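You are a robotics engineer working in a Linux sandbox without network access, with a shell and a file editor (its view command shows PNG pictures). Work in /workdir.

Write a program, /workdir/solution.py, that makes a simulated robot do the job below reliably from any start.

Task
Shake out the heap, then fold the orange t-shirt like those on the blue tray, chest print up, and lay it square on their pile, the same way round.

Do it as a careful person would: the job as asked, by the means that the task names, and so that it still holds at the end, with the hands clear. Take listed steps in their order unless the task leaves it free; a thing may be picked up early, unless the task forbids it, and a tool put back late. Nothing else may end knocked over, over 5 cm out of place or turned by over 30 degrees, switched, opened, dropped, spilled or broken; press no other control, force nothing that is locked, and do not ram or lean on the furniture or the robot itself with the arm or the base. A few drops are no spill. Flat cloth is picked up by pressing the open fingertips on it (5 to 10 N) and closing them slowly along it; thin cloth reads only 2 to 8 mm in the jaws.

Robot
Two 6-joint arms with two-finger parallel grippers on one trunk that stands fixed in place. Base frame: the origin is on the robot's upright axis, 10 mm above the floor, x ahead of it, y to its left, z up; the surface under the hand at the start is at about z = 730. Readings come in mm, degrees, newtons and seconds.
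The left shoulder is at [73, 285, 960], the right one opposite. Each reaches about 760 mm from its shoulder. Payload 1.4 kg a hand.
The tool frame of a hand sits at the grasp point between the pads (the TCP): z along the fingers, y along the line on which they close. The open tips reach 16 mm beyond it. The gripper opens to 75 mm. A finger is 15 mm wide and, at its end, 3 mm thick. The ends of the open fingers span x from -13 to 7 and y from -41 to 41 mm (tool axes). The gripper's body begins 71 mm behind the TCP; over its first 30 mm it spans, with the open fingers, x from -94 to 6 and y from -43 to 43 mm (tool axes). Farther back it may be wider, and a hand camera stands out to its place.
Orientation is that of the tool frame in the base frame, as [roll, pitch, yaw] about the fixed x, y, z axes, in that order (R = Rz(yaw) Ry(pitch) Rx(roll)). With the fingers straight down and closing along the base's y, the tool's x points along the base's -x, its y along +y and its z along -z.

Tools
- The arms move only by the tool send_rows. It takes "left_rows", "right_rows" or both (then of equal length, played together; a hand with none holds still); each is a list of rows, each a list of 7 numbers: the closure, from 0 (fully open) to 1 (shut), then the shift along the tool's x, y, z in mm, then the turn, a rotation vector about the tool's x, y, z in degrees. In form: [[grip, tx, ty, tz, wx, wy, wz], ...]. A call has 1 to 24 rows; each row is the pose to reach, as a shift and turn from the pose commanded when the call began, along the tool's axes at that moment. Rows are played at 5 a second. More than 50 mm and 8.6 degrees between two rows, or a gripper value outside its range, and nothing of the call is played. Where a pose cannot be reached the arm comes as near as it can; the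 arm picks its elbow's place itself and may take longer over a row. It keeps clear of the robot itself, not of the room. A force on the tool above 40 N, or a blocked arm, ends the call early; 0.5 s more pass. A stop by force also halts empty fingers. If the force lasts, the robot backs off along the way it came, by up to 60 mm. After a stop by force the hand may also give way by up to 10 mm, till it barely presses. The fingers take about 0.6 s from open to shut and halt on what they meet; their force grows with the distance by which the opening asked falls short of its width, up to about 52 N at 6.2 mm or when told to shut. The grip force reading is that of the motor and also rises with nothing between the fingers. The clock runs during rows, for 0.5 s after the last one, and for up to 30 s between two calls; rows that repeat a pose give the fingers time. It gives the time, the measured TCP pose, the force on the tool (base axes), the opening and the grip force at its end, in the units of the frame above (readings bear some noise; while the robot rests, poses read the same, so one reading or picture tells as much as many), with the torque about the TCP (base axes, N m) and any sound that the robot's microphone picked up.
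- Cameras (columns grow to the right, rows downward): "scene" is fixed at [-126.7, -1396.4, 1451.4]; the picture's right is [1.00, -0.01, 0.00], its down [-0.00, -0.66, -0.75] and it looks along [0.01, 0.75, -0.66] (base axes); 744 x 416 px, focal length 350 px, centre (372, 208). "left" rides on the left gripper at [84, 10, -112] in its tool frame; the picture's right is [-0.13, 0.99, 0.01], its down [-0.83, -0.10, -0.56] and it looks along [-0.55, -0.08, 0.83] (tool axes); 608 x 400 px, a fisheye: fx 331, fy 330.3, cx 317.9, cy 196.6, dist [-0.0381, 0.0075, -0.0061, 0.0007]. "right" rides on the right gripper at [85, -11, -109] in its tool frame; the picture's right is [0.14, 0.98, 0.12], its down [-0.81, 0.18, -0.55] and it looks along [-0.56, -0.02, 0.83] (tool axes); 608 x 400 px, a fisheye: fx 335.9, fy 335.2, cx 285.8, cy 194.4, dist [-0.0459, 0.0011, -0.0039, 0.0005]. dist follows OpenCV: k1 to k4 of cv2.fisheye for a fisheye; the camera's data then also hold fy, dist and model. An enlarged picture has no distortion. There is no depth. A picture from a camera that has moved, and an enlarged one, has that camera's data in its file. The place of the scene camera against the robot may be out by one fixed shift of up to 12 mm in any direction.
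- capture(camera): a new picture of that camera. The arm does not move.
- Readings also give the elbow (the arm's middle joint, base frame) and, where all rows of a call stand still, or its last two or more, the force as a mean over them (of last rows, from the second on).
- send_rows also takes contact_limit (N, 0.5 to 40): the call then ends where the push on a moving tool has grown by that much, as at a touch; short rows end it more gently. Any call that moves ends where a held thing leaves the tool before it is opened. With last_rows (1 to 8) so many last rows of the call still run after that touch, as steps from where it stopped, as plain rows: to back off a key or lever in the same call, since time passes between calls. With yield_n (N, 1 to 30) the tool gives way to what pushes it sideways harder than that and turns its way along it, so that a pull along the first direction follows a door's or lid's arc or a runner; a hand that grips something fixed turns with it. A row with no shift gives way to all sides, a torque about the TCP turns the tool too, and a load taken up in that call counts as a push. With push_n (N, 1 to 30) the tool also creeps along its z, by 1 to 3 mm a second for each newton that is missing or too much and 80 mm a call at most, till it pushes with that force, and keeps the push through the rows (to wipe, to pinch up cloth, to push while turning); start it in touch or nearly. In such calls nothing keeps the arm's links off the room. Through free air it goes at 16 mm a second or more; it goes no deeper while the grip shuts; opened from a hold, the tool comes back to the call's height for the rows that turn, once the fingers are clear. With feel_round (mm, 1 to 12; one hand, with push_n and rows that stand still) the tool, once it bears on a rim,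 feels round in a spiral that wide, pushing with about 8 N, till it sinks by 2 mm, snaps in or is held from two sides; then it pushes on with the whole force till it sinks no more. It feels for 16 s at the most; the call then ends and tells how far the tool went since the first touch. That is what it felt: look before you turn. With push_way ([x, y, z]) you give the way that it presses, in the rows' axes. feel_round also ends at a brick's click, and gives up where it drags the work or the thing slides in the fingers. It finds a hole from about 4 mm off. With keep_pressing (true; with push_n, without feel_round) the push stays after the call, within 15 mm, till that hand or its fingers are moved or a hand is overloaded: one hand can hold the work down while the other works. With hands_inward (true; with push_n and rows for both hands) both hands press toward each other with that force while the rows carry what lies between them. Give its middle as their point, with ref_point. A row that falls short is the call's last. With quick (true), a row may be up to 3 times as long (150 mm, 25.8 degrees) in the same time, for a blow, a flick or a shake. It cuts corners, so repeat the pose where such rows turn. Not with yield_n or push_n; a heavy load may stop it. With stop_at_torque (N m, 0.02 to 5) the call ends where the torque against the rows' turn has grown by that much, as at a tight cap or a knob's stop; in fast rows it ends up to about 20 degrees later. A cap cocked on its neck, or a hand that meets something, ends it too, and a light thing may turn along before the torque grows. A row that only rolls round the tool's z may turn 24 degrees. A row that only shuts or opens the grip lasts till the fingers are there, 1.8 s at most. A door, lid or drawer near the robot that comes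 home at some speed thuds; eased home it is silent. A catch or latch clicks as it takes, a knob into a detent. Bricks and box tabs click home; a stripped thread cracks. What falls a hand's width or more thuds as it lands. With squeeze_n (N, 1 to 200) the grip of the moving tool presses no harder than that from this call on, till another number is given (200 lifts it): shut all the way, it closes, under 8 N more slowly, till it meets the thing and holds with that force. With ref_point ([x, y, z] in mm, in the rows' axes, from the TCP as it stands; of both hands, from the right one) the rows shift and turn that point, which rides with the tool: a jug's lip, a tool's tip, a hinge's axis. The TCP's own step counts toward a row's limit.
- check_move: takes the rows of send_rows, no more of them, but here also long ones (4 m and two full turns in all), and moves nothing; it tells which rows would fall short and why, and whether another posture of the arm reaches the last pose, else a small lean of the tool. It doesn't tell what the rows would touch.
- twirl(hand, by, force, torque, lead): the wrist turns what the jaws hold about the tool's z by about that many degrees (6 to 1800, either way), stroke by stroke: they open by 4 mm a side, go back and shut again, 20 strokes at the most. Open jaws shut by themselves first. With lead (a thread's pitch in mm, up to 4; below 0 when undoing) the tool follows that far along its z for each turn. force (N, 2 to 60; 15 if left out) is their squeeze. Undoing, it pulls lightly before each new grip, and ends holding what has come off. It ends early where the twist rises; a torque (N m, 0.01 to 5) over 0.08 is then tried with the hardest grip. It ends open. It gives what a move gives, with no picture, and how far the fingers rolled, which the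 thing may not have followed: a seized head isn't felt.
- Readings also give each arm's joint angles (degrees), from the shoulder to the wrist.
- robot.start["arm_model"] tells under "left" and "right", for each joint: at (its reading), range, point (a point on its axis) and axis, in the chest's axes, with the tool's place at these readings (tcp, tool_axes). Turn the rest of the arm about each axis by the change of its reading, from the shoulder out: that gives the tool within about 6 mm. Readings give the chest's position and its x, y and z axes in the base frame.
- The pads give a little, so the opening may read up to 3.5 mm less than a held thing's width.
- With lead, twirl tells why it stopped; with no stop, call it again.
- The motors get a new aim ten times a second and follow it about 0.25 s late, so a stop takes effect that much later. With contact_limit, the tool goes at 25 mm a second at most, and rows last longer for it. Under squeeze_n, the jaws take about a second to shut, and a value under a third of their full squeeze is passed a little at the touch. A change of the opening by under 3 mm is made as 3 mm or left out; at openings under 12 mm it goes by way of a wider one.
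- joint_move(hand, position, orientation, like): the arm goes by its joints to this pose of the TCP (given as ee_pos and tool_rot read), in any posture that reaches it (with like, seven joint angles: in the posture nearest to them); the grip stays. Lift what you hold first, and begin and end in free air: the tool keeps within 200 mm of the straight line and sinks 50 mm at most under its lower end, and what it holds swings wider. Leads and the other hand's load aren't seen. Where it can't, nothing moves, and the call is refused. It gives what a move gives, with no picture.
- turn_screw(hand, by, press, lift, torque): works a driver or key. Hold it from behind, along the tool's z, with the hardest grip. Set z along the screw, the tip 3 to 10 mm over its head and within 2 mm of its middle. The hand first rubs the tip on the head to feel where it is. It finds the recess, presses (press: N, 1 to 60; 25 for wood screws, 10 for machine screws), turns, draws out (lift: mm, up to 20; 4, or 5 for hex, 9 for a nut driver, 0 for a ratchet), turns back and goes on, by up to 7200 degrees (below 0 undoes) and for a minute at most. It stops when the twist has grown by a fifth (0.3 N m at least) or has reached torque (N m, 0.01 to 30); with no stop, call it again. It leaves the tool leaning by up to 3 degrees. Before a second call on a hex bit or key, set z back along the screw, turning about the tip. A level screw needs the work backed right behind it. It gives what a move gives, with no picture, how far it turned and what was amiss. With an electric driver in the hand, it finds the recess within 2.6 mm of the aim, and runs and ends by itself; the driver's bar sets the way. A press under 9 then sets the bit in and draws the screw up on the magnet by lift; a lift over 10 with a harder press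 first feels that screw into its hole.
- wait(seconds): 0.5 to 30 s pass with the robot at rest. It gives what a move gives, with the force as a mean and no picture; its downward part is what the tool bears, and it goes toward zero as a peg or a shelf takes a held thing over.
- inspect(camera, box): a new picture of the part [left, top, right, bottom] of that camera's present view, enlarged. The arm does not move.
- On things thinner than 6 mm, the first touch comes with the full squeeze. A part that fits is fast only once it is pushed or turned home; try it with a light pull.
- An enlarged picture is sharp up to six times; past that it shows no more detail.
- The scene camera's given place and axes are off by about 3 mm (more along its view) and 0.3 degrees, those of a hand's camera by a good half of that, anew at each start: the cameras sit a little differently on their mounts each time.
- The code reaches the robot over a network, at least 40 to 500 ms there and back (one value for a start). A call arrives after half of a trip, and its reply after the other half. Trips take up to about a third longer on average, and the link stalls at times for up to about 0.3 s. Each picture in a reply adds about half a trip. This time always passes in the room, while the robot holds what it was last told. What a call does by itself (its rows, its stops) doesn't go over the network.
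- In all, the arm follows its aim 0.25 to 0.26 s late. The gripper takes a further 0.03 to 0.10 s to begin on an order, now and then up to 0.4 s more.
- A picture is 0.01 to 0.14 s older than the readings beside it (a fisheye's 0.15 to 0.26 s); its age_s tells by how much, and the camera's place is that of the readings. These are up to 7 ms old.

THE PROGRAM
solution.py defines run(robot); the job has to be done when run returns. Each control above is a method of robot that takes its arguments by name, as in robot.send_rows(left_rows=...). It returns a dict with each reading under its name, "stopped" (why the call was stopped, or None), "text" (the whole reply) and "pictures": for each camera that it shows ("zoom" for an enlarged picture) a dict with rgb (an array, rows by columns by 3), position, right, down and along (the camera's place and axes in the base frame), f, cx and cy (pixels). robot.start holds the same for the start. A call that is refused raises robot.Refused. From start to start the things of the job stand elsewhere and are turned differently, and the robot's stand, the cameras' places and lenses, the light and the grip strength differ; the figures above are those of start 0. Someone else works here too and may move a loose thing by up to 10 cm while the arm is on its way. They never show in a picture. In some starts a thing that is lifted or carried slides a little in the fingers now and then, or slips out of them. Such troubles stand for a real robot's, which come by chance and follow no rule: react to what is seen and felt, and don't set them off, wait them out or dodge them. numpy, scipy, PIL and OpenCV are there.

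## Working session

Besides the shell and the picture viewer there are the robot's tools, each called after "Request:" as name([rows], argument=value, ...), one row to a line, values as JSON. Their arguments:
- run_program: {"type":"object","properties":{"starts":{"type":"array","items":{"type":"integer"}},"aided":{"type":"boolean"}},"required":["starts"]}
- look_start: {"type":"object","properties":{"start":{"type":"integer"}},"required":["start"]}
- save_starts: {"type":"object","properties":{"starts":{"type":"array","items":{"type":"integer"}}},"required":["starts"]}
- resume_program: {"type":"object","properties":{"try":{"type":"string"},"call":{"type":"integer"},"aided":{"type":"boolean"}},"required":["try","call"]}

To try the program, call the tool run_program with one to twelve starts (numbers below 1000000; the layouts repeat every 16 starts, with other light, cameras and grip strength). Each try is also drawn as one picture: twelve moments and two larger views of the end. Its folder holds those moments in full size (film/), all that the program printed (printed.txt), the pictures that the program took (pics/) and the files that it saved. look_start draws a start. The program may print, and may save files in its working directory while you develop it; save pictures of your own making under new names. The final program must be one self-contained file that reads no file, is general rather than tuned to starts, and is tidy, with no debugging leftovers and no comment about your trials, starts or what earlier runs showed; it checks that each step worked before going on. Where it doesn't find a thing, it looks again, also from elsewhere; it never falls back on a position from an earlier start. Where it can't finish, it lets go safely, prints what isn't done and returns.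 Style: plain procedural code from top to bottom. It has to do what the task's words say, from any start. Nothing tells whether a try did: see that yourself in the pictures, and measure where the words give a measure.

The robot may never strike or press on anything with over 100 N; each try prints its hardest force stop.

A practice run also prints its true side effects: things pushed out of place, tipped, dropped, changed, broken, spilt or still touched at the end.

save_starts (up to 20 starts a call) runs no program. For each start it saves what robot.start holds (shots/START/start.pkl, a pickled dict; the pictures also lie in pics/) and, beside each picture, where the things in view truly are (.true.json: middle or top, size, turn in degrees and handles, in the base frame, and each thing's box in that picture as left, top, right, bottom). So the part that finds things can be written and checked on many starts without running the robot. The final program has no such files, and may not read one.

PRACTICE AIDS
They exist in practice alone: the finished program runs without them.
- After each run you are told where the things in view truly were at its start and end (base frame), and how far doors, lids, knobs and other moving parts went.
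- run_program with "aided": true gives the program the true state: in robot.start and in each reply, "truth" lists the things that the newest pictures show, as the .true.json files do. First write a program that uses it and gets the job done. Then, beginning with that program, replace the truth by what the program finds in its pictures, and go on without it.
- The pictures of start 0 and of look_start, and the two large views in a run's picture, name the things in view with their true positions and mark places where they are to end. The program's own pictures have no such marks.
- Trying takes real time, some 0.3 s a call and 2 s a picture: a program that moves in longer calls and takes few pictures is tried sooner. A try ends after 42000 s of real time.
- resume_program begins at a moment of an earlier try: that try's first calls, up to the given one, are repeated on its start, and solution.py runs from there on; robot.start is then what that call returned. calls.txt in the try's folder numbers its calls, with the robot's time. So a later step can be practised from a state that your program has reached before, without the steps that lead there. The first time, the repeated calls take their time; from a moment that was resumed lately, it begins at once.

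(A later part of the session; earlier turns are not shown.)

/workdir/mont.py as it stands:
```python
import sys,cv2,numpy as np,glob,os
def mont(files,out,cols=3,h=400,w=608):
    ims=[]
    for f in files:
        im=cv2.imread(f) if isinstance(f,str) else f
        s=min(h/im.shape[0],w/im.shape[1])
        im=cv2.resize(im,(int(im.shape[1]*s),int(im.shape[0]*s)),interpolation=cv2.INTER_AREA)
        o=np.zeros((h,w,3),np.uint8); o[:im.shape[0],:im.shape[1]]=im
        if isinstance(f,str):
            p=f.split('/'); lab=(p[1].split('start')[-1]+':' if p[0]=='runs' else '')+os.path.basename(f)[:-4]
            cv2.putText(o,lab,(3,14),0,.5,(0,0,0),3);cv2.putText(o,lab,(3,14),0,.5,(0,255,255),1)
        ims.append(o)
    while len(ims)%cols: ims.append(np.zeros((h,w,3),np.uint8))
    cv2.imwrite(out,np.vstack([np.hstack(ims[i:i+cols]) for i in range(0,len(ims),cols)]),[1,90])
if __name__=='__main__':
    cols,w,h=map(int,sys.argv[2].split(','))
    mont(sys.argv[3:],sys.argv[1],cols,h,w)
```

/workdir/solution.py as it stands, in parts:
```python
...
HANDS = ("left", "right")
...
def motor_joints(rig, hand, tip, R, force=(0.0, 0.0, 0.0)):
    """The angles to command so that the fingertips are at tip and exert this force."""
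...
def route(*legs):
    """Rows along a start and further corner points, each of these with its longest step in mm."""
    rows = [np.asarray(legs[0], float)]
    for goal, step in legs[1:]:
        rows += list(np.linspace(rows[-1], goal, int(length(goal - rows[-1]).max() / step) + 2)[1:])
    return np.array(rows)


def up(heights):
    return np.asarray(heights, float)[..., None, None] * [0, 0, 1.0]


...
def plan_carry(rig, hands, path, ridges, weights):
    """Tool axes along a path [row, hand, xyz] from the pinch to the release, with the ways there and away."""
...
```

```bash
cd /workdir && tail -n +20 runs/005_start0/log.txt | cut -c1-330; tail -n +20 runs/005_start1/log.txt | grep -v TEXT | cut -c1-250
cat > lk.py <<'E'
import pickle,cv2,numpy as np,glob
def unpack(o):
    if isinstance(o,dict): return {k:unpack(v) for k,v in o.items()}
    if isinstance(o,list): return [unpack(v) for v in o]
    if isinstance(o,tuple) and len(o)==3 and isinstance(o[0],str) and o[0]=='png': return cv2.imdecode(o[1],-1).astype(o[2])
    return o
def load(f): return unpack(pickle.load(open(sorted(glob.glob(f))[0],'rb')))
E
python3 - <<'E'
from lk import *
from mont import mont
ims=[]
for s in (0,1):
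    k=load(f'runs/005_start{s}/k01*');im=k['rgb'][...,::-1].copy()
    cv2.drawContours(im,cv2.findContours(k['shirt'].astype(np.uint8),0,1)[0],-1,(0,255,0),1);ims.append(im)
mont(ims,'v/m.jpg',2,520,740)
E
```

```text
[35.0 +1.3 w1/51] send_rows n3 Q  l: [335.6  53.3 771.2] F[-1.2  2.1  0.3] g52.2/0.0 r: [ 300.8 -541.6  767.8] F[-0.2 -0.8  1. ] g52.5/0.1
   hover left miss [-0.2 -4.7  2.3] dq [-0.3 -0.2 -0.5  0.1 -0.3 -0.6] right miss [ 0.7 -3.1  2.1] dq [-0.4 -0.1 -0.5  0.2  0.3 -0.5]
[36.2 +1.2 w1/52] send_rows n3 Q  l: [316.9  75.7 922.1] F[-1.5  1.6 -1.7] g55.1/0.2 r: [ 283.9 -518.7  911.6] F[-0.7  0.2 -1.7] g55.5/0.0
[39.4 +3.2 w3/55] send_rows n13 Q  l: [334.7  55.1 748.6] F[-2.3 -0.4  4.9] g0.0/38.7 r: [ 298.4 -541.4  745.4] F[-2.  -0.5  6.4] g0.0/39.9
   pressed left miss [-1.1 -2.6 -0.2] dq [-0.2 -1.1 -0.8  1.   0.5 -0.2] right miss [-1.6 -2.8 -0.3] dq [-0.4 -1.  -0.6  1.   0.6 -0.5]
[41.5 +2.1 w2/57] send_rows n7 Q  l: [319.2  76.6 921.2] F[ 2.6 -2.3  1. ] g45.1/0.1 r: [ 283.  -517.7  913.3] F[ 0.5 -0.8 -1.1] g45.5/0.2
room [12.8 18.4 18.4 21.5 22.2 21.5 18.4 18.4 12.8] [[ 25.9   0.  -96.6]
 [ 57.1  -5.  -81.9]]
[43.5 +2.0 w1/59] send_rows n7 Q  l: [498.1  67.3 920.1] F[-3.6  1.6 -0.8] g52.2/0.1 r: [ 611.3 -508.2  915.3] F[-7.8  2.8 -1.2] g52.5/0.2
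[44.9 +1.4 w1/60] send_rows n3 Q  l: [522.1  51.  772.3] F[-0.8  0.4 -0.2] g52.2/0.1 r: [ 639.3 -518.1  768.1] F[ 7.7 -4.  -0.7] g52.5/0.0
   hover left miss [ 1.4 -2.   4.5] dq [-0.   0.  -1.   0.7 -0.3  0. ] right miss [4.1 0.1 3.8] dq [ 0.2  0.5 -1.7  0.6 -0.3  0.4]
[45.9 +1.0 w1/61] send_rows n2 Q  l: [499.3  65.3 920.6] F[-3.   1.7 -2.8] g55.1/0.1 r: [ 612.8 -509.9  915.7] F[-7.6  3.9 -0.6] g55.5/0.0
[49.3 +3.4 w3/64] send_rows n13 Q  l: [521.4  50.9 748.6] F[ 5.8 -3.2  4.3] g0.0/40.3 r: [ 632.  -518.9  743.7] F[-3.3  2.2  4.6] g0.0/40.0
   pressed left miss [ 0.6 -2.   0.8] dq [-0.  -1.7 -1.3 -0.4 -0.4 -0.2] right miss [-3.4 -0.5 -0.7] dq [-0.1 -2.2 -1.2 -2.1  0.3  0.1]
[51.3 +2.0 w2/66] send_rows n7 Q  l: [495.2  65.5 914.7] F[-0.5  0.2 -1.7] g45.1/0.0 r: [ 609.9 -507.6  917. ] F[ 0.1 -0.8 -1.9] g45.5/0.0
[21.4 36.2 44.8 51.  55.8 57.3 57.5 45.9 27.3 17.6 11.1 26.3 18.5 11.5 25.4 62.6 40.9 50.  59.7 55.6 38. ]
[53.9 +2.6 w2/68] send_rows n8 Q  l: [ 252.2  123.7 1432.6] F[2.4 0.6 1.1] g0.0/36.3 r: [ 249.1 -546.4 1435.2] F[ 0.9 -0.5  2.5] g0.0/40.9
   high left miss [1.6 1.6 2.8] dq [ 0.9  2.  -4.8  3.6 -1.2 -1. ] right miss [-4.8  4.5  4. ] dq [-1.   0.  -1.8  1.4  0.7 -0.4]
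[57.6 +3.7 w3/71] send_rows n6 Q  l: [ 247.9  118.7 1431.3] F[ 1.   0.7 -2.3] g0.0/36.3 r: [ 259.9 -547.5 1440.4] F[-1.1  2.  -2.3] g0.0/40.1
   shaken left miss [-2.7 -3.4  1.5] dq [-1.   0.9 -1.6  0.4  0.5  0.2] right miss [6.1 3.4 9.7] dq [ 1.6  3.  -7.8  6.3 -1.7 -2.1]
[59.7 +2.1 w2/73] send_rows n7 Q  l: [491.2 108.8 997.6] F[ 2.6 -1.3  0.7] g0.0/36.2 r: [ 487.2 -549.1  991.4] F[ 3.8 -3.5 -0.3] g0.0/40.7
   flung left miss [ 1.  -7.2 -1.2] dq [-1.   1.1 -1.   0.1  0.9 -0.2] right miss [-3.1 -0.2 -2.2] dq [-0.3 -0.3  0.8 -0.4 -0.   0.3]
[62.1 +2.4 w2/75] send_rows n8 Q  l: [ 315.7  328.7 1202.6] F[-0.7 -1.7 -3.8] g0.0/35.9
[17.8 37.5 53.3 68.4 59.6 63.9 55.4 45.4 23.7 20.9 22.8 26.3 13.  26.1 23.8 20.6 13.4 28.3 34.  39.2 42.1 45.1 46.6 38.5 34.5 27.7 18.8 11.9]
[65.1 +3.0 w2/77] send_rows n11 Q  r: [ 323.4 -487.2 1553.5] F[-2.5  1.  -5.4] g0.0/40.2
   top left miss [ 326.2  325.5 1194. ] dq [-0.3  0.3  0.1 -0.4  0.4  0.1] right miss [-0.4 -3.9 -0.5] dq [-0.7  0.9 -1.1 -0.2  0.9  0.2]
[68.3 +3.2 w3/80] send_rows n13 Q  r: [ 488.2   88.7 1001.6] F[-4.  -5.5 -2.6] g0.0/39.6
   laid left miss [ 326.1  325.7 1194. ] dq [-0.3  0.3  0.1 -0.4  0.5  0.1] right miss [ -1.3   1.6 -11.7] dq [ 0.2  0.9  0.4 -0.2  0.1  0.1]
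[33.2 +1.2 w1/50] send_rows n3 Q  l: [327.6  41.7 773.3] F[ 0.6 -1.8 -0.5] g52.9/0.1 r: [ 298.5 -550.5  774.9] F[ 0.  -0.2  1.3] g52.7/0.0
   hover left miss [ 0.9 -2.9  1.4] dq [-0.1 -0.1 -0.3 -0.2 -0.3 -0.1] right miss [ 1.4 -1.9  2.5] dq [-0.1 -0.3 -0.3  0.1  0.2 -0.2]
[34.4 +1.2 w1/51] send_rows n3 Q  l: [309.4  62.5 917.4] F[-0.5  1.  -2.3] g56.1/0.0 r: [ 277.9 -527.8  917.5] F[-1.3  2.3 -2.7] g55.9/0.0
[37.6 +3.2 w3/54] send_rows n13 Q  l: [327.6  40.9 752. ] F[-0.5 -1.   3.7] g0.0/39.1 r: [ 294.6 -549.   749.9] F[-2.2  1.4  4. ] g0.0/38.1
   pressed left miss [ 0.9 -3.6  0.1] dq [-0.1 -1.1 -0.8  0.5  0.5 -0. ] right miss [-2.7 -0.2 -2.3] dq [-0.1 -0.9 -0.2  0.7  0.4 -0. ]
[39.6 +2.0 w2/56] send_rows n7 Q  l: [309.2  63.6 918.2] F[ 0.4  1.3 -2.4] g44.5/0.1 r: [ 278.5 -528.9  919.3] F[ 1.5 -0.5 -0.5] g45.4/0.0
room [19.2 23.2 24.  26.9 27.7 26.9 24.  23.2 19.2] [[ 25.9   0.  -96.6]
 [ 57.4   0.  -81.9]]
[42.1 +2.5 w2/58] send_rows n8 Q  l: [497.4  56.9 925.8] F[-1.4  1.1  0. ] g52.5/0.1 r: [ 610.8 -517.8  929.5] F[ 7.8 -3.1  1.8] g52.3/0.1
[43.4 +1.3 w1/59] send_rows n3 Q  l: [519.8  44.2 780.9] F[ 4.8 -2.7 -1. ] g52.5/0.1 r: [ 635.3 -529.9  783.1] F[ 0.3 -0.3  0.3] g52.3/0.1
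   hover left miss [-0.6 -0.3  3.3] dq [ 0.  -0.8  0.8 -0.5 -0.2 -0.1] right miss [-0.4 -1.2  4. ] dq [-0.  -0.7  0.6 -0.1 -0.3  0.2]
[44.4 +1.0 w1/59] send_rows n2 Q  l: [495.1  58.5 930.5] F[-1.   1.4 -1.9] g55.4/0.2 r: [ 614.  -521.   937.5] F[ 5.5 -2.1  0.8] g55.2/0.2
[47.6 +3.2 w3/63] send_rows n13 Q  l: [518.5  43.4 757. ] F[1.  0.1 3. ] g0.0/36.4 r: [ 631.5 -529.   756.4] F[ 2.6 -1.6  5.5] g0.0/36.7
   pressed left miss [-2.2 -0.9 -0.4] dq [-0.1 -1.7 -0.9 -0.3 -0.4 -0.1] right miss [-4.8 -0.2 -2.6] dq [ 0.  -2.  -1.2 -1.8 -0.2 -0. ]
[49.6 +2.0 w2/65] send_rows n7 Q  l: [494.3  58.4 926.4] F[-4.2  2.9 -2.2] g45.4/0.1 r: [ 611.3 -519.4  929.8] F[ 3.  -1.3 -0.1] g45.4/0.2
[27.9 41.5 50.  55.9 60.7 54.2 56.  48.6 28.9 19.  11.  26.4 17.4  8.9 20.  67.6 43.3 53.2 64.3 52.9 37.7]
[51.9 +2.3 w2/67] send_rows n8 Q  l: [ 229.9  115.4 1450.2] F[2.6 0.5 2. ] g0.0/40.5 r: [ 242.6 -547.7 1442.8] F[-0.9  0.4 -4.7] g0.0/40.8
   high left miss [-1.4 -1.6  2.6] dq [-0.6 -0.1  0.6 -2.3  0.4  1.2] right miss [ 4.4  0.8 -0.2] dq [ 1.2  0.3 -1.3  2.9 -1.5 -1.8]
[55.1 +3.2 w3/70] send_rows n6 Q  l: [ 231.8  117.5 1447.1] F[-1.2  1.8 -4.3] g0.0/41.3 r: [ 244.2 -543.9 1441.4] F[-0.3  2.1 -4.6] g0.0/40.6
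   shaken left miss [ 0.5  0.8 -0.8] dq [ 0.3 -0.5  0.8  0.1 -0.4 -0.7] right miss [ 6.   4.7 -1.7] dq [ 1.7 -0.7  0.1  3.  -1.7 -3.1]
[57.4 +2.3 w2/72] send_rows n8 Q  l: [ 480.9  105.  1021.4] F[ 3.5 -2.1  1.5] g0.0/41.1 r: [ 479.9 -557.3 1006.9] F[ 1.3 -1.5  1.2] g0.0/40.4
   flung left miss [-2.8 -5.  -4.7] dq [-0.8  0.9 -1.3  2.2  0.4 -0.4] right miss [-3.6 -2.3 -8.6] dq [-0.4  0.6 -0.2  1.3 -0.2 -0.1]
[59.4 +2.0 w2/73] send_rows n7 Q  l: [ 314.1  327.4 1202.9] F[ 0.3 -0.8 -2.5] g0.0/40.6
[18.3 39.7 55.6 69.4 58.5 63.4 57.2 47.4 23.6 21.4 24.  27.7  6.8 27.2 24.5 20.6 13.1 30.5 36.2 41.5 44.6 47.8 47.3 41.1 37.3 30.8 22.6  5.5]
[62.3 +2.9 w2/76] send_rows n11 Q  r: [ 308.5 -474.9 1559.7] F[-1.9  0.3 -3.3] g0.0/40.6
   top left miss [ 322.8  320.9 1176.9] dq [-0.6  0.3 -0.1  0.1  0.6 -0.1] right miss [ 1.4  0.5 -0.3] dq [ 0.4  1.2 -2.8  2.1 -0.3 -0.9]
[65.5 +3.2 w3/79] send_rows n13 Q  r: [ 485.3   89.9 1012.1] F[-1.6 -4.7 -2.4] g0.0/41.0
   laid left miss [ 322.8  320.9 1176.9] dq [-0.6  0.3 -0.1  0.1  0.6 -0.1] right miss [-1.8 -1.2 -9.3] dq [ 0.1 -0.3  2.3 -1.6  0.1 -0.1]
```

View /workdir/v/m.jpg

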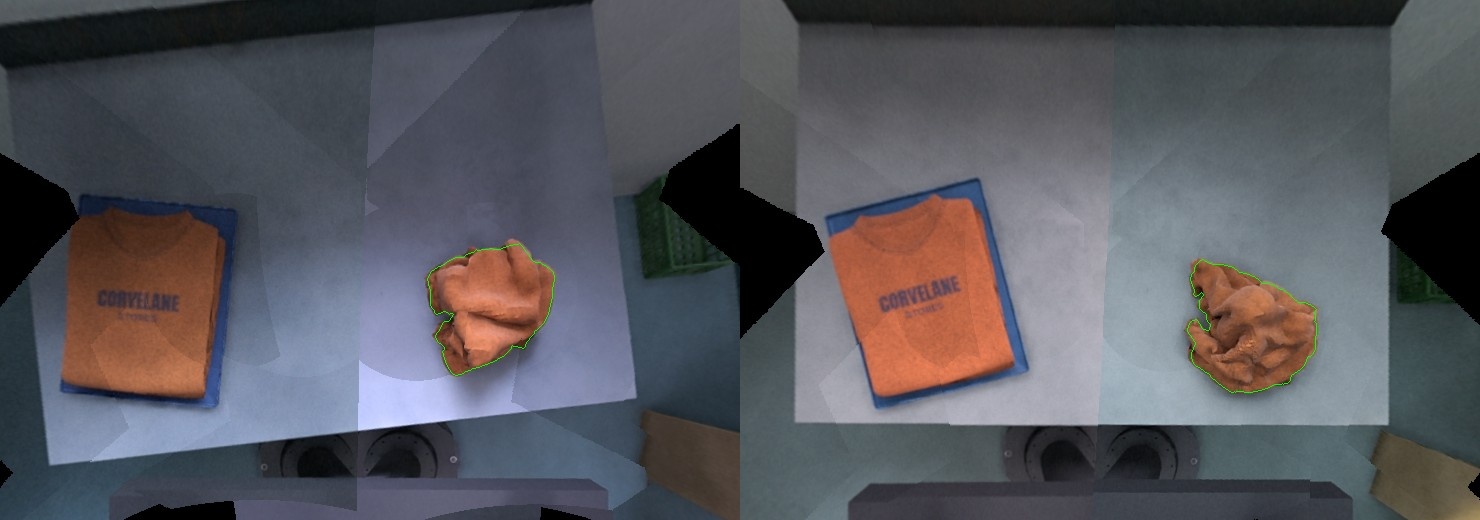

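```bash
cd /workdir && OMP_NUM_THREADS=1 python3 - <<'E'
from lk import *
from solution import *
for s in (0,1):
    rig=load(f'runs/005_start{s}/k00*');z=rig['table_z']+3
    spots=np.array([[520, 50, z], [640, -520, z]])
    pair = lambda x, h, w=330: np.array([[x, -220 + w, z + h], [x, -220 - w, z + h]], float)
    path = route(spots + up(170), (pair(300, 500), 120), (pair(260, 700), 120));k=len(path)
    path = np.vstack([path, route(path[-1], (pair(520, 650), 140), (pair(640, 570), 147), (pair(700, 440), 145), (pair(500, 260), 140))[1:]])
    plan = plan_carry(rig, HANDS, path, 0, 1)
    for i,h in enumerate(HANDS):
        Q=np.array([motor_joints(rig,h,p,R) for p,R in zip(plan['path'][4:-4,i],plan['axes'][4:-4,i])])
        print(h,k,np.abs(np.diff(Q,axis=0)).max(1),np.abs(np.diff(Q,axis=0)).argmax(1))
        print(' shake',motor_joints(rig,h,plan['path'][k+3,i]-[0,0,120],plan['axes'][k+3,i])-Q[k-1])
print(pickle.load(open('shots/0/start.pkl','rb'))['arm_model']['left'])
E
head -22 runs/005_start0/log.txt | cut -c1-60
```

```text
left 7 [18.7 15.3 12.7 14.5 19.9 33.7 34.8 17.6 17.6 13.8 43.1 29.8] [1 1 3 4 2 2 0 1 1 2 2 2]
 shake [ -0.4 -26.5  59.5 -33.2   0.4   0.1]
right 7 [22.2 18.2 15.3 20.6 23.3 39.8 27.2 17.2 17.1 13.9 45.1 28.5] [1 1 3 3 2 5 0 4 1 2 2 2]
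 shake [ -0.3 -19.5  51.6 -32.6   0.2   0.5]
left 7 [18.5 14.7 13.9 16.6 21.4 30.1 38.8 18.8 19.9 17.8 44.6 30.3] [1 1 3 4 2 2 0 0 1 2 2 2]
 shake [ -0.3 -26.9  59.9 -33.4   0.3   0.3]
right 7 [22.1 18.4 15.2 19.8 23.4 32.9 29.5 19.8 15.7  8.5 47.6 29.5] [1 1 3 4 2 5 0 4 1 1 2 2]
 shake [ -0.2 -21.6  54.3 -32.9   0.2   0.2]
{'at': [49.47, 27.89, 0.0, 69.26, 82.65, 89.15, 49.19], 'range': [[-148.0, 173.0], [-88.0, 118.0], [0.0, 0.0], [2.0, 175.0], [-88.0, 88.0], [2.0, 178.0], [-118.0, 118.0]], 'point': [[60.0, 300.0, -40.9], [73.0, 284.8, 0.0], [73.0, 284.8, 0.0], [153.2, 190.9, 233.3], [316.1, 0.5, 262.4], [341.9, -29.7, 188.5], [315.9, -0.1, 153.1]], 'axis': [[0.0, 0.0, -1.0], [0.7601, 0.6498, 0.0], [0.0, 0.0, 0.0], [0.7601, 0.6498, 0.0], [0.7601, 0.6498, 0.0], [0.6498, -0.7601, 0.0035], [0.009, 0.0123, 0.9999]], 'slides': [False, False, False, False, False, False, False], 'tcp': [270.8, -1.5, 22.5], 'tool_axes': [[-1.0, 0.0049, 0.0089], [0.0048, 0.9999, -0.0123], [-0.009, -0.0123, -0.9999]]}
start 0
[1.8 +1.8 w1/1] send_rows n6 Q  l: [ 289.6  302.4 1081.4] F[
[4.6 +2.8 w2/6] send_rows n9 Q  l: [ 388.5  398.  1196.5] F[
[6.4 +1.8 w1/8] send_rows n4 Q  l: [ 462.   210.5 1165.2] F[
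[8.4 +2.0 w1/12] send_rows n5 Q  l: [ 497.9  421.1 1106.3] F
[10.2 +1.8 w1/15] send_rows n4 Q  l: [480.2 216.4 996.5] F[ 
[12.2 +2.0 w1/18] send_rows n5 Q  l: [ 604.1  187.5 1009. ] 
[14.8 +2.6 w2/22] send_rows n8 Q  l: [413.5 400.1 967.3] F[1
[17.1 +2.3 w2/25] send_rows n6 Q  l: [ 456.3  393.6 1165.6] 
[18.9 +1.8 w1/29] send_rows n4 Q  l: [ 464.4  217.4 1164.7] 
[20.5 +1.6 w1/31] send_rows n3 Q  l: [ 390.6  199.5 1195.8] 
(218, np.float64(0.05460056785759196), np.int64(204)) [ 237.
[25.9 +5.4 w3/40] send_rows n3 Q  l: [ 442.9  269.7 1166.3] 
[27.5 +1.6 w1/43] send_rows n3 Q  l: [ 431.6  207.  1189.3] 
[29.1 +1.6 w1/45] send_rows n3 Q  l: [ 407.   156.4 1233.5] 
{'name': 'shirt tray', 'centre': [495.0, 426.0, 736.0], 'siz
room [21.1 32.  41.2 47.3 50.7 47.3 41.2 32.  21.1] [[   0. 
 [   0.    0. -100.]]
[33.7 +4.6 w3/50] send_rows n15 Q  l: [315.1  74.2 920.5] F[
[35.0 +1.3 w1/51] send_rows n3 Q  l: [335.6  53.3 771.2] F[-
   hover left miss [-0.2 -4.7  2.3] dq [-0.3 -0.2 -0.5  0.1 
[36.2 +1.2 w1/52] send_rows n3 Q  l: [316.9  75.7 922.1] F[-
```

```bash
cd /workdir && cat > chain.py <<'E'
import numpy as np
def sim(W,L,drag=1.3,mu=0.5,N=12,T=None,floor=lambda x:0*x,damp=0.3,rec=None):
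    # W [B,rows,2] mm, first row = rest position. returns chain at end [B,N+1,2]
    B=len(W);dt=0.002;l=L/N
    X=W[:,:1]-np.arange(N+1)[None,:,None]*np.array([0,l])
    ex=np.maximum(-X[...,1],0);X[...,0]+=ex;X[...,1]+=ex
    V=np.zeros_like(X);h=W[:,0].copy();hv=np.zeros_like(h);w=np.r_[0,np.ones(N-1),2][None,:,None]
    for s in range(int((T or (W.shape[1]-1)*.2+.3)/dt)):
        u=min(s*dt/.2,W.shape[1]-1.0001);i=int(u);aim=W[:,i]+(W[:,i+1]-W[:,i])*(u-i)
        hv+=dt*(15**2*(aim-h)-2*.8*15*hv);h=h+dt*hv
        t=np.gradient(X,axis=1);t/=np.linalg.norm(t,axis=-1,keepdims=True)+1e-9;n=t[...,::-1]*[1,-1];vn=(V*n).sum(-1,keepdims=True)
        V+=dt*(np.array([0,-9810])-drag*1e-3*abs(vn)*vn*n-damp*V)
        P=X+dt*V;P[:,0]=h
        for it in range(2):
          for a in (0,1):
            A=P[:,a:-1:2];Bq=P[:,a+1::2];d=Bq-A;r=np.linalg.norm(d,axis=-1,keepdims=True);wa=w[:,a:-1:2];wb=w[:,a+1::2]
            c=d*(1-l/r)/(wa+wb);A+=wa*c;Bq-=wb*c
        pen=np.maximum(floor(P[...,0])-P[...,1],0);P[...,1]+=pen;dx=P[...,0]-X[...,0];P[...,0]-=np.clip(dx,-mu*pen,mu*pen)
        V=(P-X)/dt;X=P
        if rec is not None and s%50==0:rec.append(X.copy())
    return X
E
cat > t5.py <<'E'
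from chain import *
import sys
np.set_printoptions(precision=0,suppress=True,linewidth=200)
L=float(sys.argv[1]);rng=np.random.default_rng(0)
xmax=lambda h:np.interp(h,[0,250,440,570,650,700,720],[700,750,700,630,520,400,260])
def build(p):
    W=[np.tile([230,min(L+50,700.)],(len(p),1))]
    for k in range(p.shape[1]):
        d=p[:,k];d=d*np.minimum(1,140/np.linalg.norm(d,axis=1,keepdims=True));n=W[-1]+d
        n[:,1]=np.clip(n[:,1],20,710);n[:,0]=np.clip(n[:,0],220,xmax(n[:,1]));W.append(n)
    return np.stack(W,1)
m=np.array([[140,-10],[140,-30],[110,-90],[60,-130],[0,-140],[-50,-130],[-100,-100],[-100,-60.]]);sd=np.ones_like(m)*50
for it in range(14):
    p=m+sd*rng.normal(size=(150,)+m.shape);W=build(p);X=sim(W,L)
    sc=X[:,-1,0]+0.5*X[:,-5:,0].mean(1)-2*X[:,-4:,1].mean(1);o=np.argsort(-sc)[:20];e=np.diff(W,axis=1)[o];m=p[o].mean(0);sd=.5*sd+.6*p[o].std(0)
rec=[];X=sim(W[o[:1]],L,rec=rec);print(L,W[o[0]].T,X[0].T,np.array(rec)[:,0,-1].T,sep='\n')
E
export OMP_NUM_THREADS=1; python3 t5.py 620 > a.log & python3 t5.py 760 > b.log; wait; cat a.log b.log
```

```text
620.0
[[230. 317. 450. 588. 549. 615. 649. 745. 746.]
 [670. 560. 518. 495. 629. 505. 369. 269. 232.]]
[[747. 737. 721. 728. 761. 729. 781. 729. 781. 832. 884. 936. 987.]
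 [232. 181. 132.  81.  41.   0.   0.   0.   0.   0.   0.   0.   0.]]
[[230. 230. 230. 230. 230. 233. 239. 279. 450. 707. 886. 954. 985. 988. 987. 987. 987. 987. 987.]
 [ 50.  37.   0.  23.   5.  20.   3.   3.   1.   4.  87.  93.   0.   0.   0.   0.   0.   0.   0.]]
760.0
[[230. 363. 490. 627. 408. 444. 464. 428. 378.]
 [700. 657. 597. 571. 697. 561. 423. 287. 271.]]
[[377. 399. 423. 448. 480. 530. 593. 530. 593. 657. 720. 783. 847.]
 [271. 211. 153.  94.  39.   1.   0.   0.   0.   0.   0.   0.   0.]]
[[292. 292. 292. 292. 292. 292. 294. 388. 501. 664. 798. 849. 847. 847. 847. 847. 847. 847. 847.]
 [  0.   0.   0.   0.   0.   0.   0.   1.   0.   0.   0.   2.   0.   0.   0.   0.   0.   0.   0.]]
```

```bash
cd /workdir && cat > t6.py <<'E'
from chain import *
import sys
np.set_printoptions(precision=0,suppress=True,linewidth=200)
def show(name,W,L):
    out=[]
    for drag,damp in((0,0.1),(1.3,.3),(3,1.5)):
        X=sim(np.array([W],float),L,drag=drag,damp=damp);out.append((X[0,-1,0].round(),X[0,:,0].max().round()))
    print(name,np.array(out).ravel())
for sm in (140,):
    show('a',[[sm-280,380],[sm-140,380],[sm,360],[sm,230],[sm-30,120],[0,20]],340)
    show('b',[[sm-280,380],[sm-140,370],[sm-20,300],[sm,170],[sm-60,90],[0,20]],340)
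    show('c',[[sm-280,380],[sm-140,380],[sm,360],[sm-60,240],[sm-60,120],[0,20]],340)
    show('d',[[sm-280,380],[sm-140,380],[sm,360],[sm,300],[sm-30,160],[0,20]],340)
    show('e',[[sm-60,380],[sm-170,380],[sm-280,380],[sm-280,380],[sm-140,380],[sm,360],[sm,230],[sm-30,120],[0,20]],340)
    show('f',[[sm-400,380],[sm-280,380],[sm-140,380],[sm,360],[sm,230],[sm-30,120],[0,20]],340)
    show('g',[[sm-200,380],[sm-100,380],[sm,360],[sm,230],[sm-30,120],[0,20]],340)
for L in(500,600,680,760):
    show(L,[[230,700],[360,670],[490,630],[610,570],[650,440],[650,310],[560,210],[470,120],[380,60],[280,20]],L)
    show(L,[[230,710],[370,700],[500,650],[620,580],[700,470],[720,340],[640,230],[520,150],[400,80],[280,20]],L)
    show(L,[[230,710],[370,700],[500,655],[620,580],[620,570],[620,430],[600,290],[520,170],[400,80],[280,20]],L)
E
python3 t6.py; python3 - <<'E'
import pickle
for s in range(1,13):
    L=pickle.load(open(f'/workdir/runs/004_start{s}/log.pkl','rb'))
    T={}
    for e in L:
        for t in (e['truth'] or [])[::-1]:T[t['name']]=t
    print(s,T['folded orange t-shirt']['corners'],T['orange t-shirt']['centre'])
E
```

```text
a [221. 277. 106. 220.  49. 191.]
b [ 49. 191.  -8. 162. -55. 113.]
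c [279. 307. 186. 243.  53. 166.]
d [333. 333. 255. 283. 123. 208.]
e [334. 334. 221. 278.  51. 193.]
f [334. 334. 277. 277.  48. 162.]
g [157. 242. 107. 220.  52. 193.]
500 [692. 733. 693. 693. 527. 568.]
500 [692. 733. 692. 692. 360. 568.]
500 [766. 766. 775. 775. 609. 651.]
600 [476. 676. 377. 627. 277. 577.]
600 [475. 675. 375. 625. 276. 576.]
600 [775. 825. 677. 777. 556. 706.]
680 [389. 672. 277. 617. 277. 616.]
680 [388. 672. 276. 616. 276. 616.]
680 [599. 769. 496. 723. 390. 673.]
760 [499. 689. 277. 593. 277. 593.]
760 [275. 656. 404. 657. 276. 592.]
760 [505. 695. 529. 719. 404. 657.]
1 [[373.0, 170.0, 766.0], [696.0, 281.0, 770.0], [603.0, 525.0, 773.0], [322.0, 441.0, 773.0]] [434.0, -290.0, 774.0]
2 [[589.0, 234.0, 773.0], [611.0, 495.0, 776.0], [323.0, 542.0, 776.0], [250.0, 276.0, 769.0]] [443.0, -206.0, 769.0]
3 [[328.0, 212.0, 763.0], [658.0, 303.0, 768.0], [579.0, 552.0, 770.0], [294.0, 485.0, 770.0]] [482.0, -255.0, 774.0]
4 [[359.0, 194.0, 766.0], [672.0, 238.0, 775.0], [630.0, 518.0, 773.0], [341.0, 469.0, 773.0]] [501.0, -322.0, 776.0]
5 [[359.0, 162.0, 763.0], [690.0, 247.0, 767.0], [616.0, 497.0, 770.0], [310.0, 408.0, 764.0]] [385.0, -303.0, 770.0]
6 [[643.0, 273.0, 777.0], [659.0, 534.0, 780.0], [342.0, 554.0, 774.0], [303.0, 307.0, 773.0]] [499.0, -289.0, 779.0]
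7 [[364.0, 191.0, 765.0], [704.0, 165.0, 769.0], [714.0, 426.0, 772.0], [396.0, 439.0, 765.0]] [402.0, -309.0, 769.0]
8 [[281.0, 212.0, 764.0], [618.0, 271.0, 769.0], [563.0, 527.0, 772.0], [252.0, 460.0, 765.0]] [465.0, -265.0, 773.0]
9 [[341.0, 264.0, 766.0], [682.0, 288.0, 771.0], [654.0, 548.0, 774.0], [338.0, 514.0, 767.0]] [453.0, -256.0, 781.0]
10 [[618.0, 192.0, 786.0], [661.0, 449.0, 789.0], [348.0, 502.0, 782.0], [283.0, 261.0, 781.0]] [410.0, -319.0, 791.0]
11 [[363.0, 210.0, 767.0], [700.0, 265.0, 771.0], [649.0, 521.0, 774.0], [358.0, 486.0, 774.0]] [439.0, -345.0, 770.0]
12 [[629.0, 196.0, 786.0], [696.0, 472.0, 784.0], [411.0, 537.0, 784.0], [322.0, 275.0, 777.0]] [416.0, -268.0, 781.0]
```

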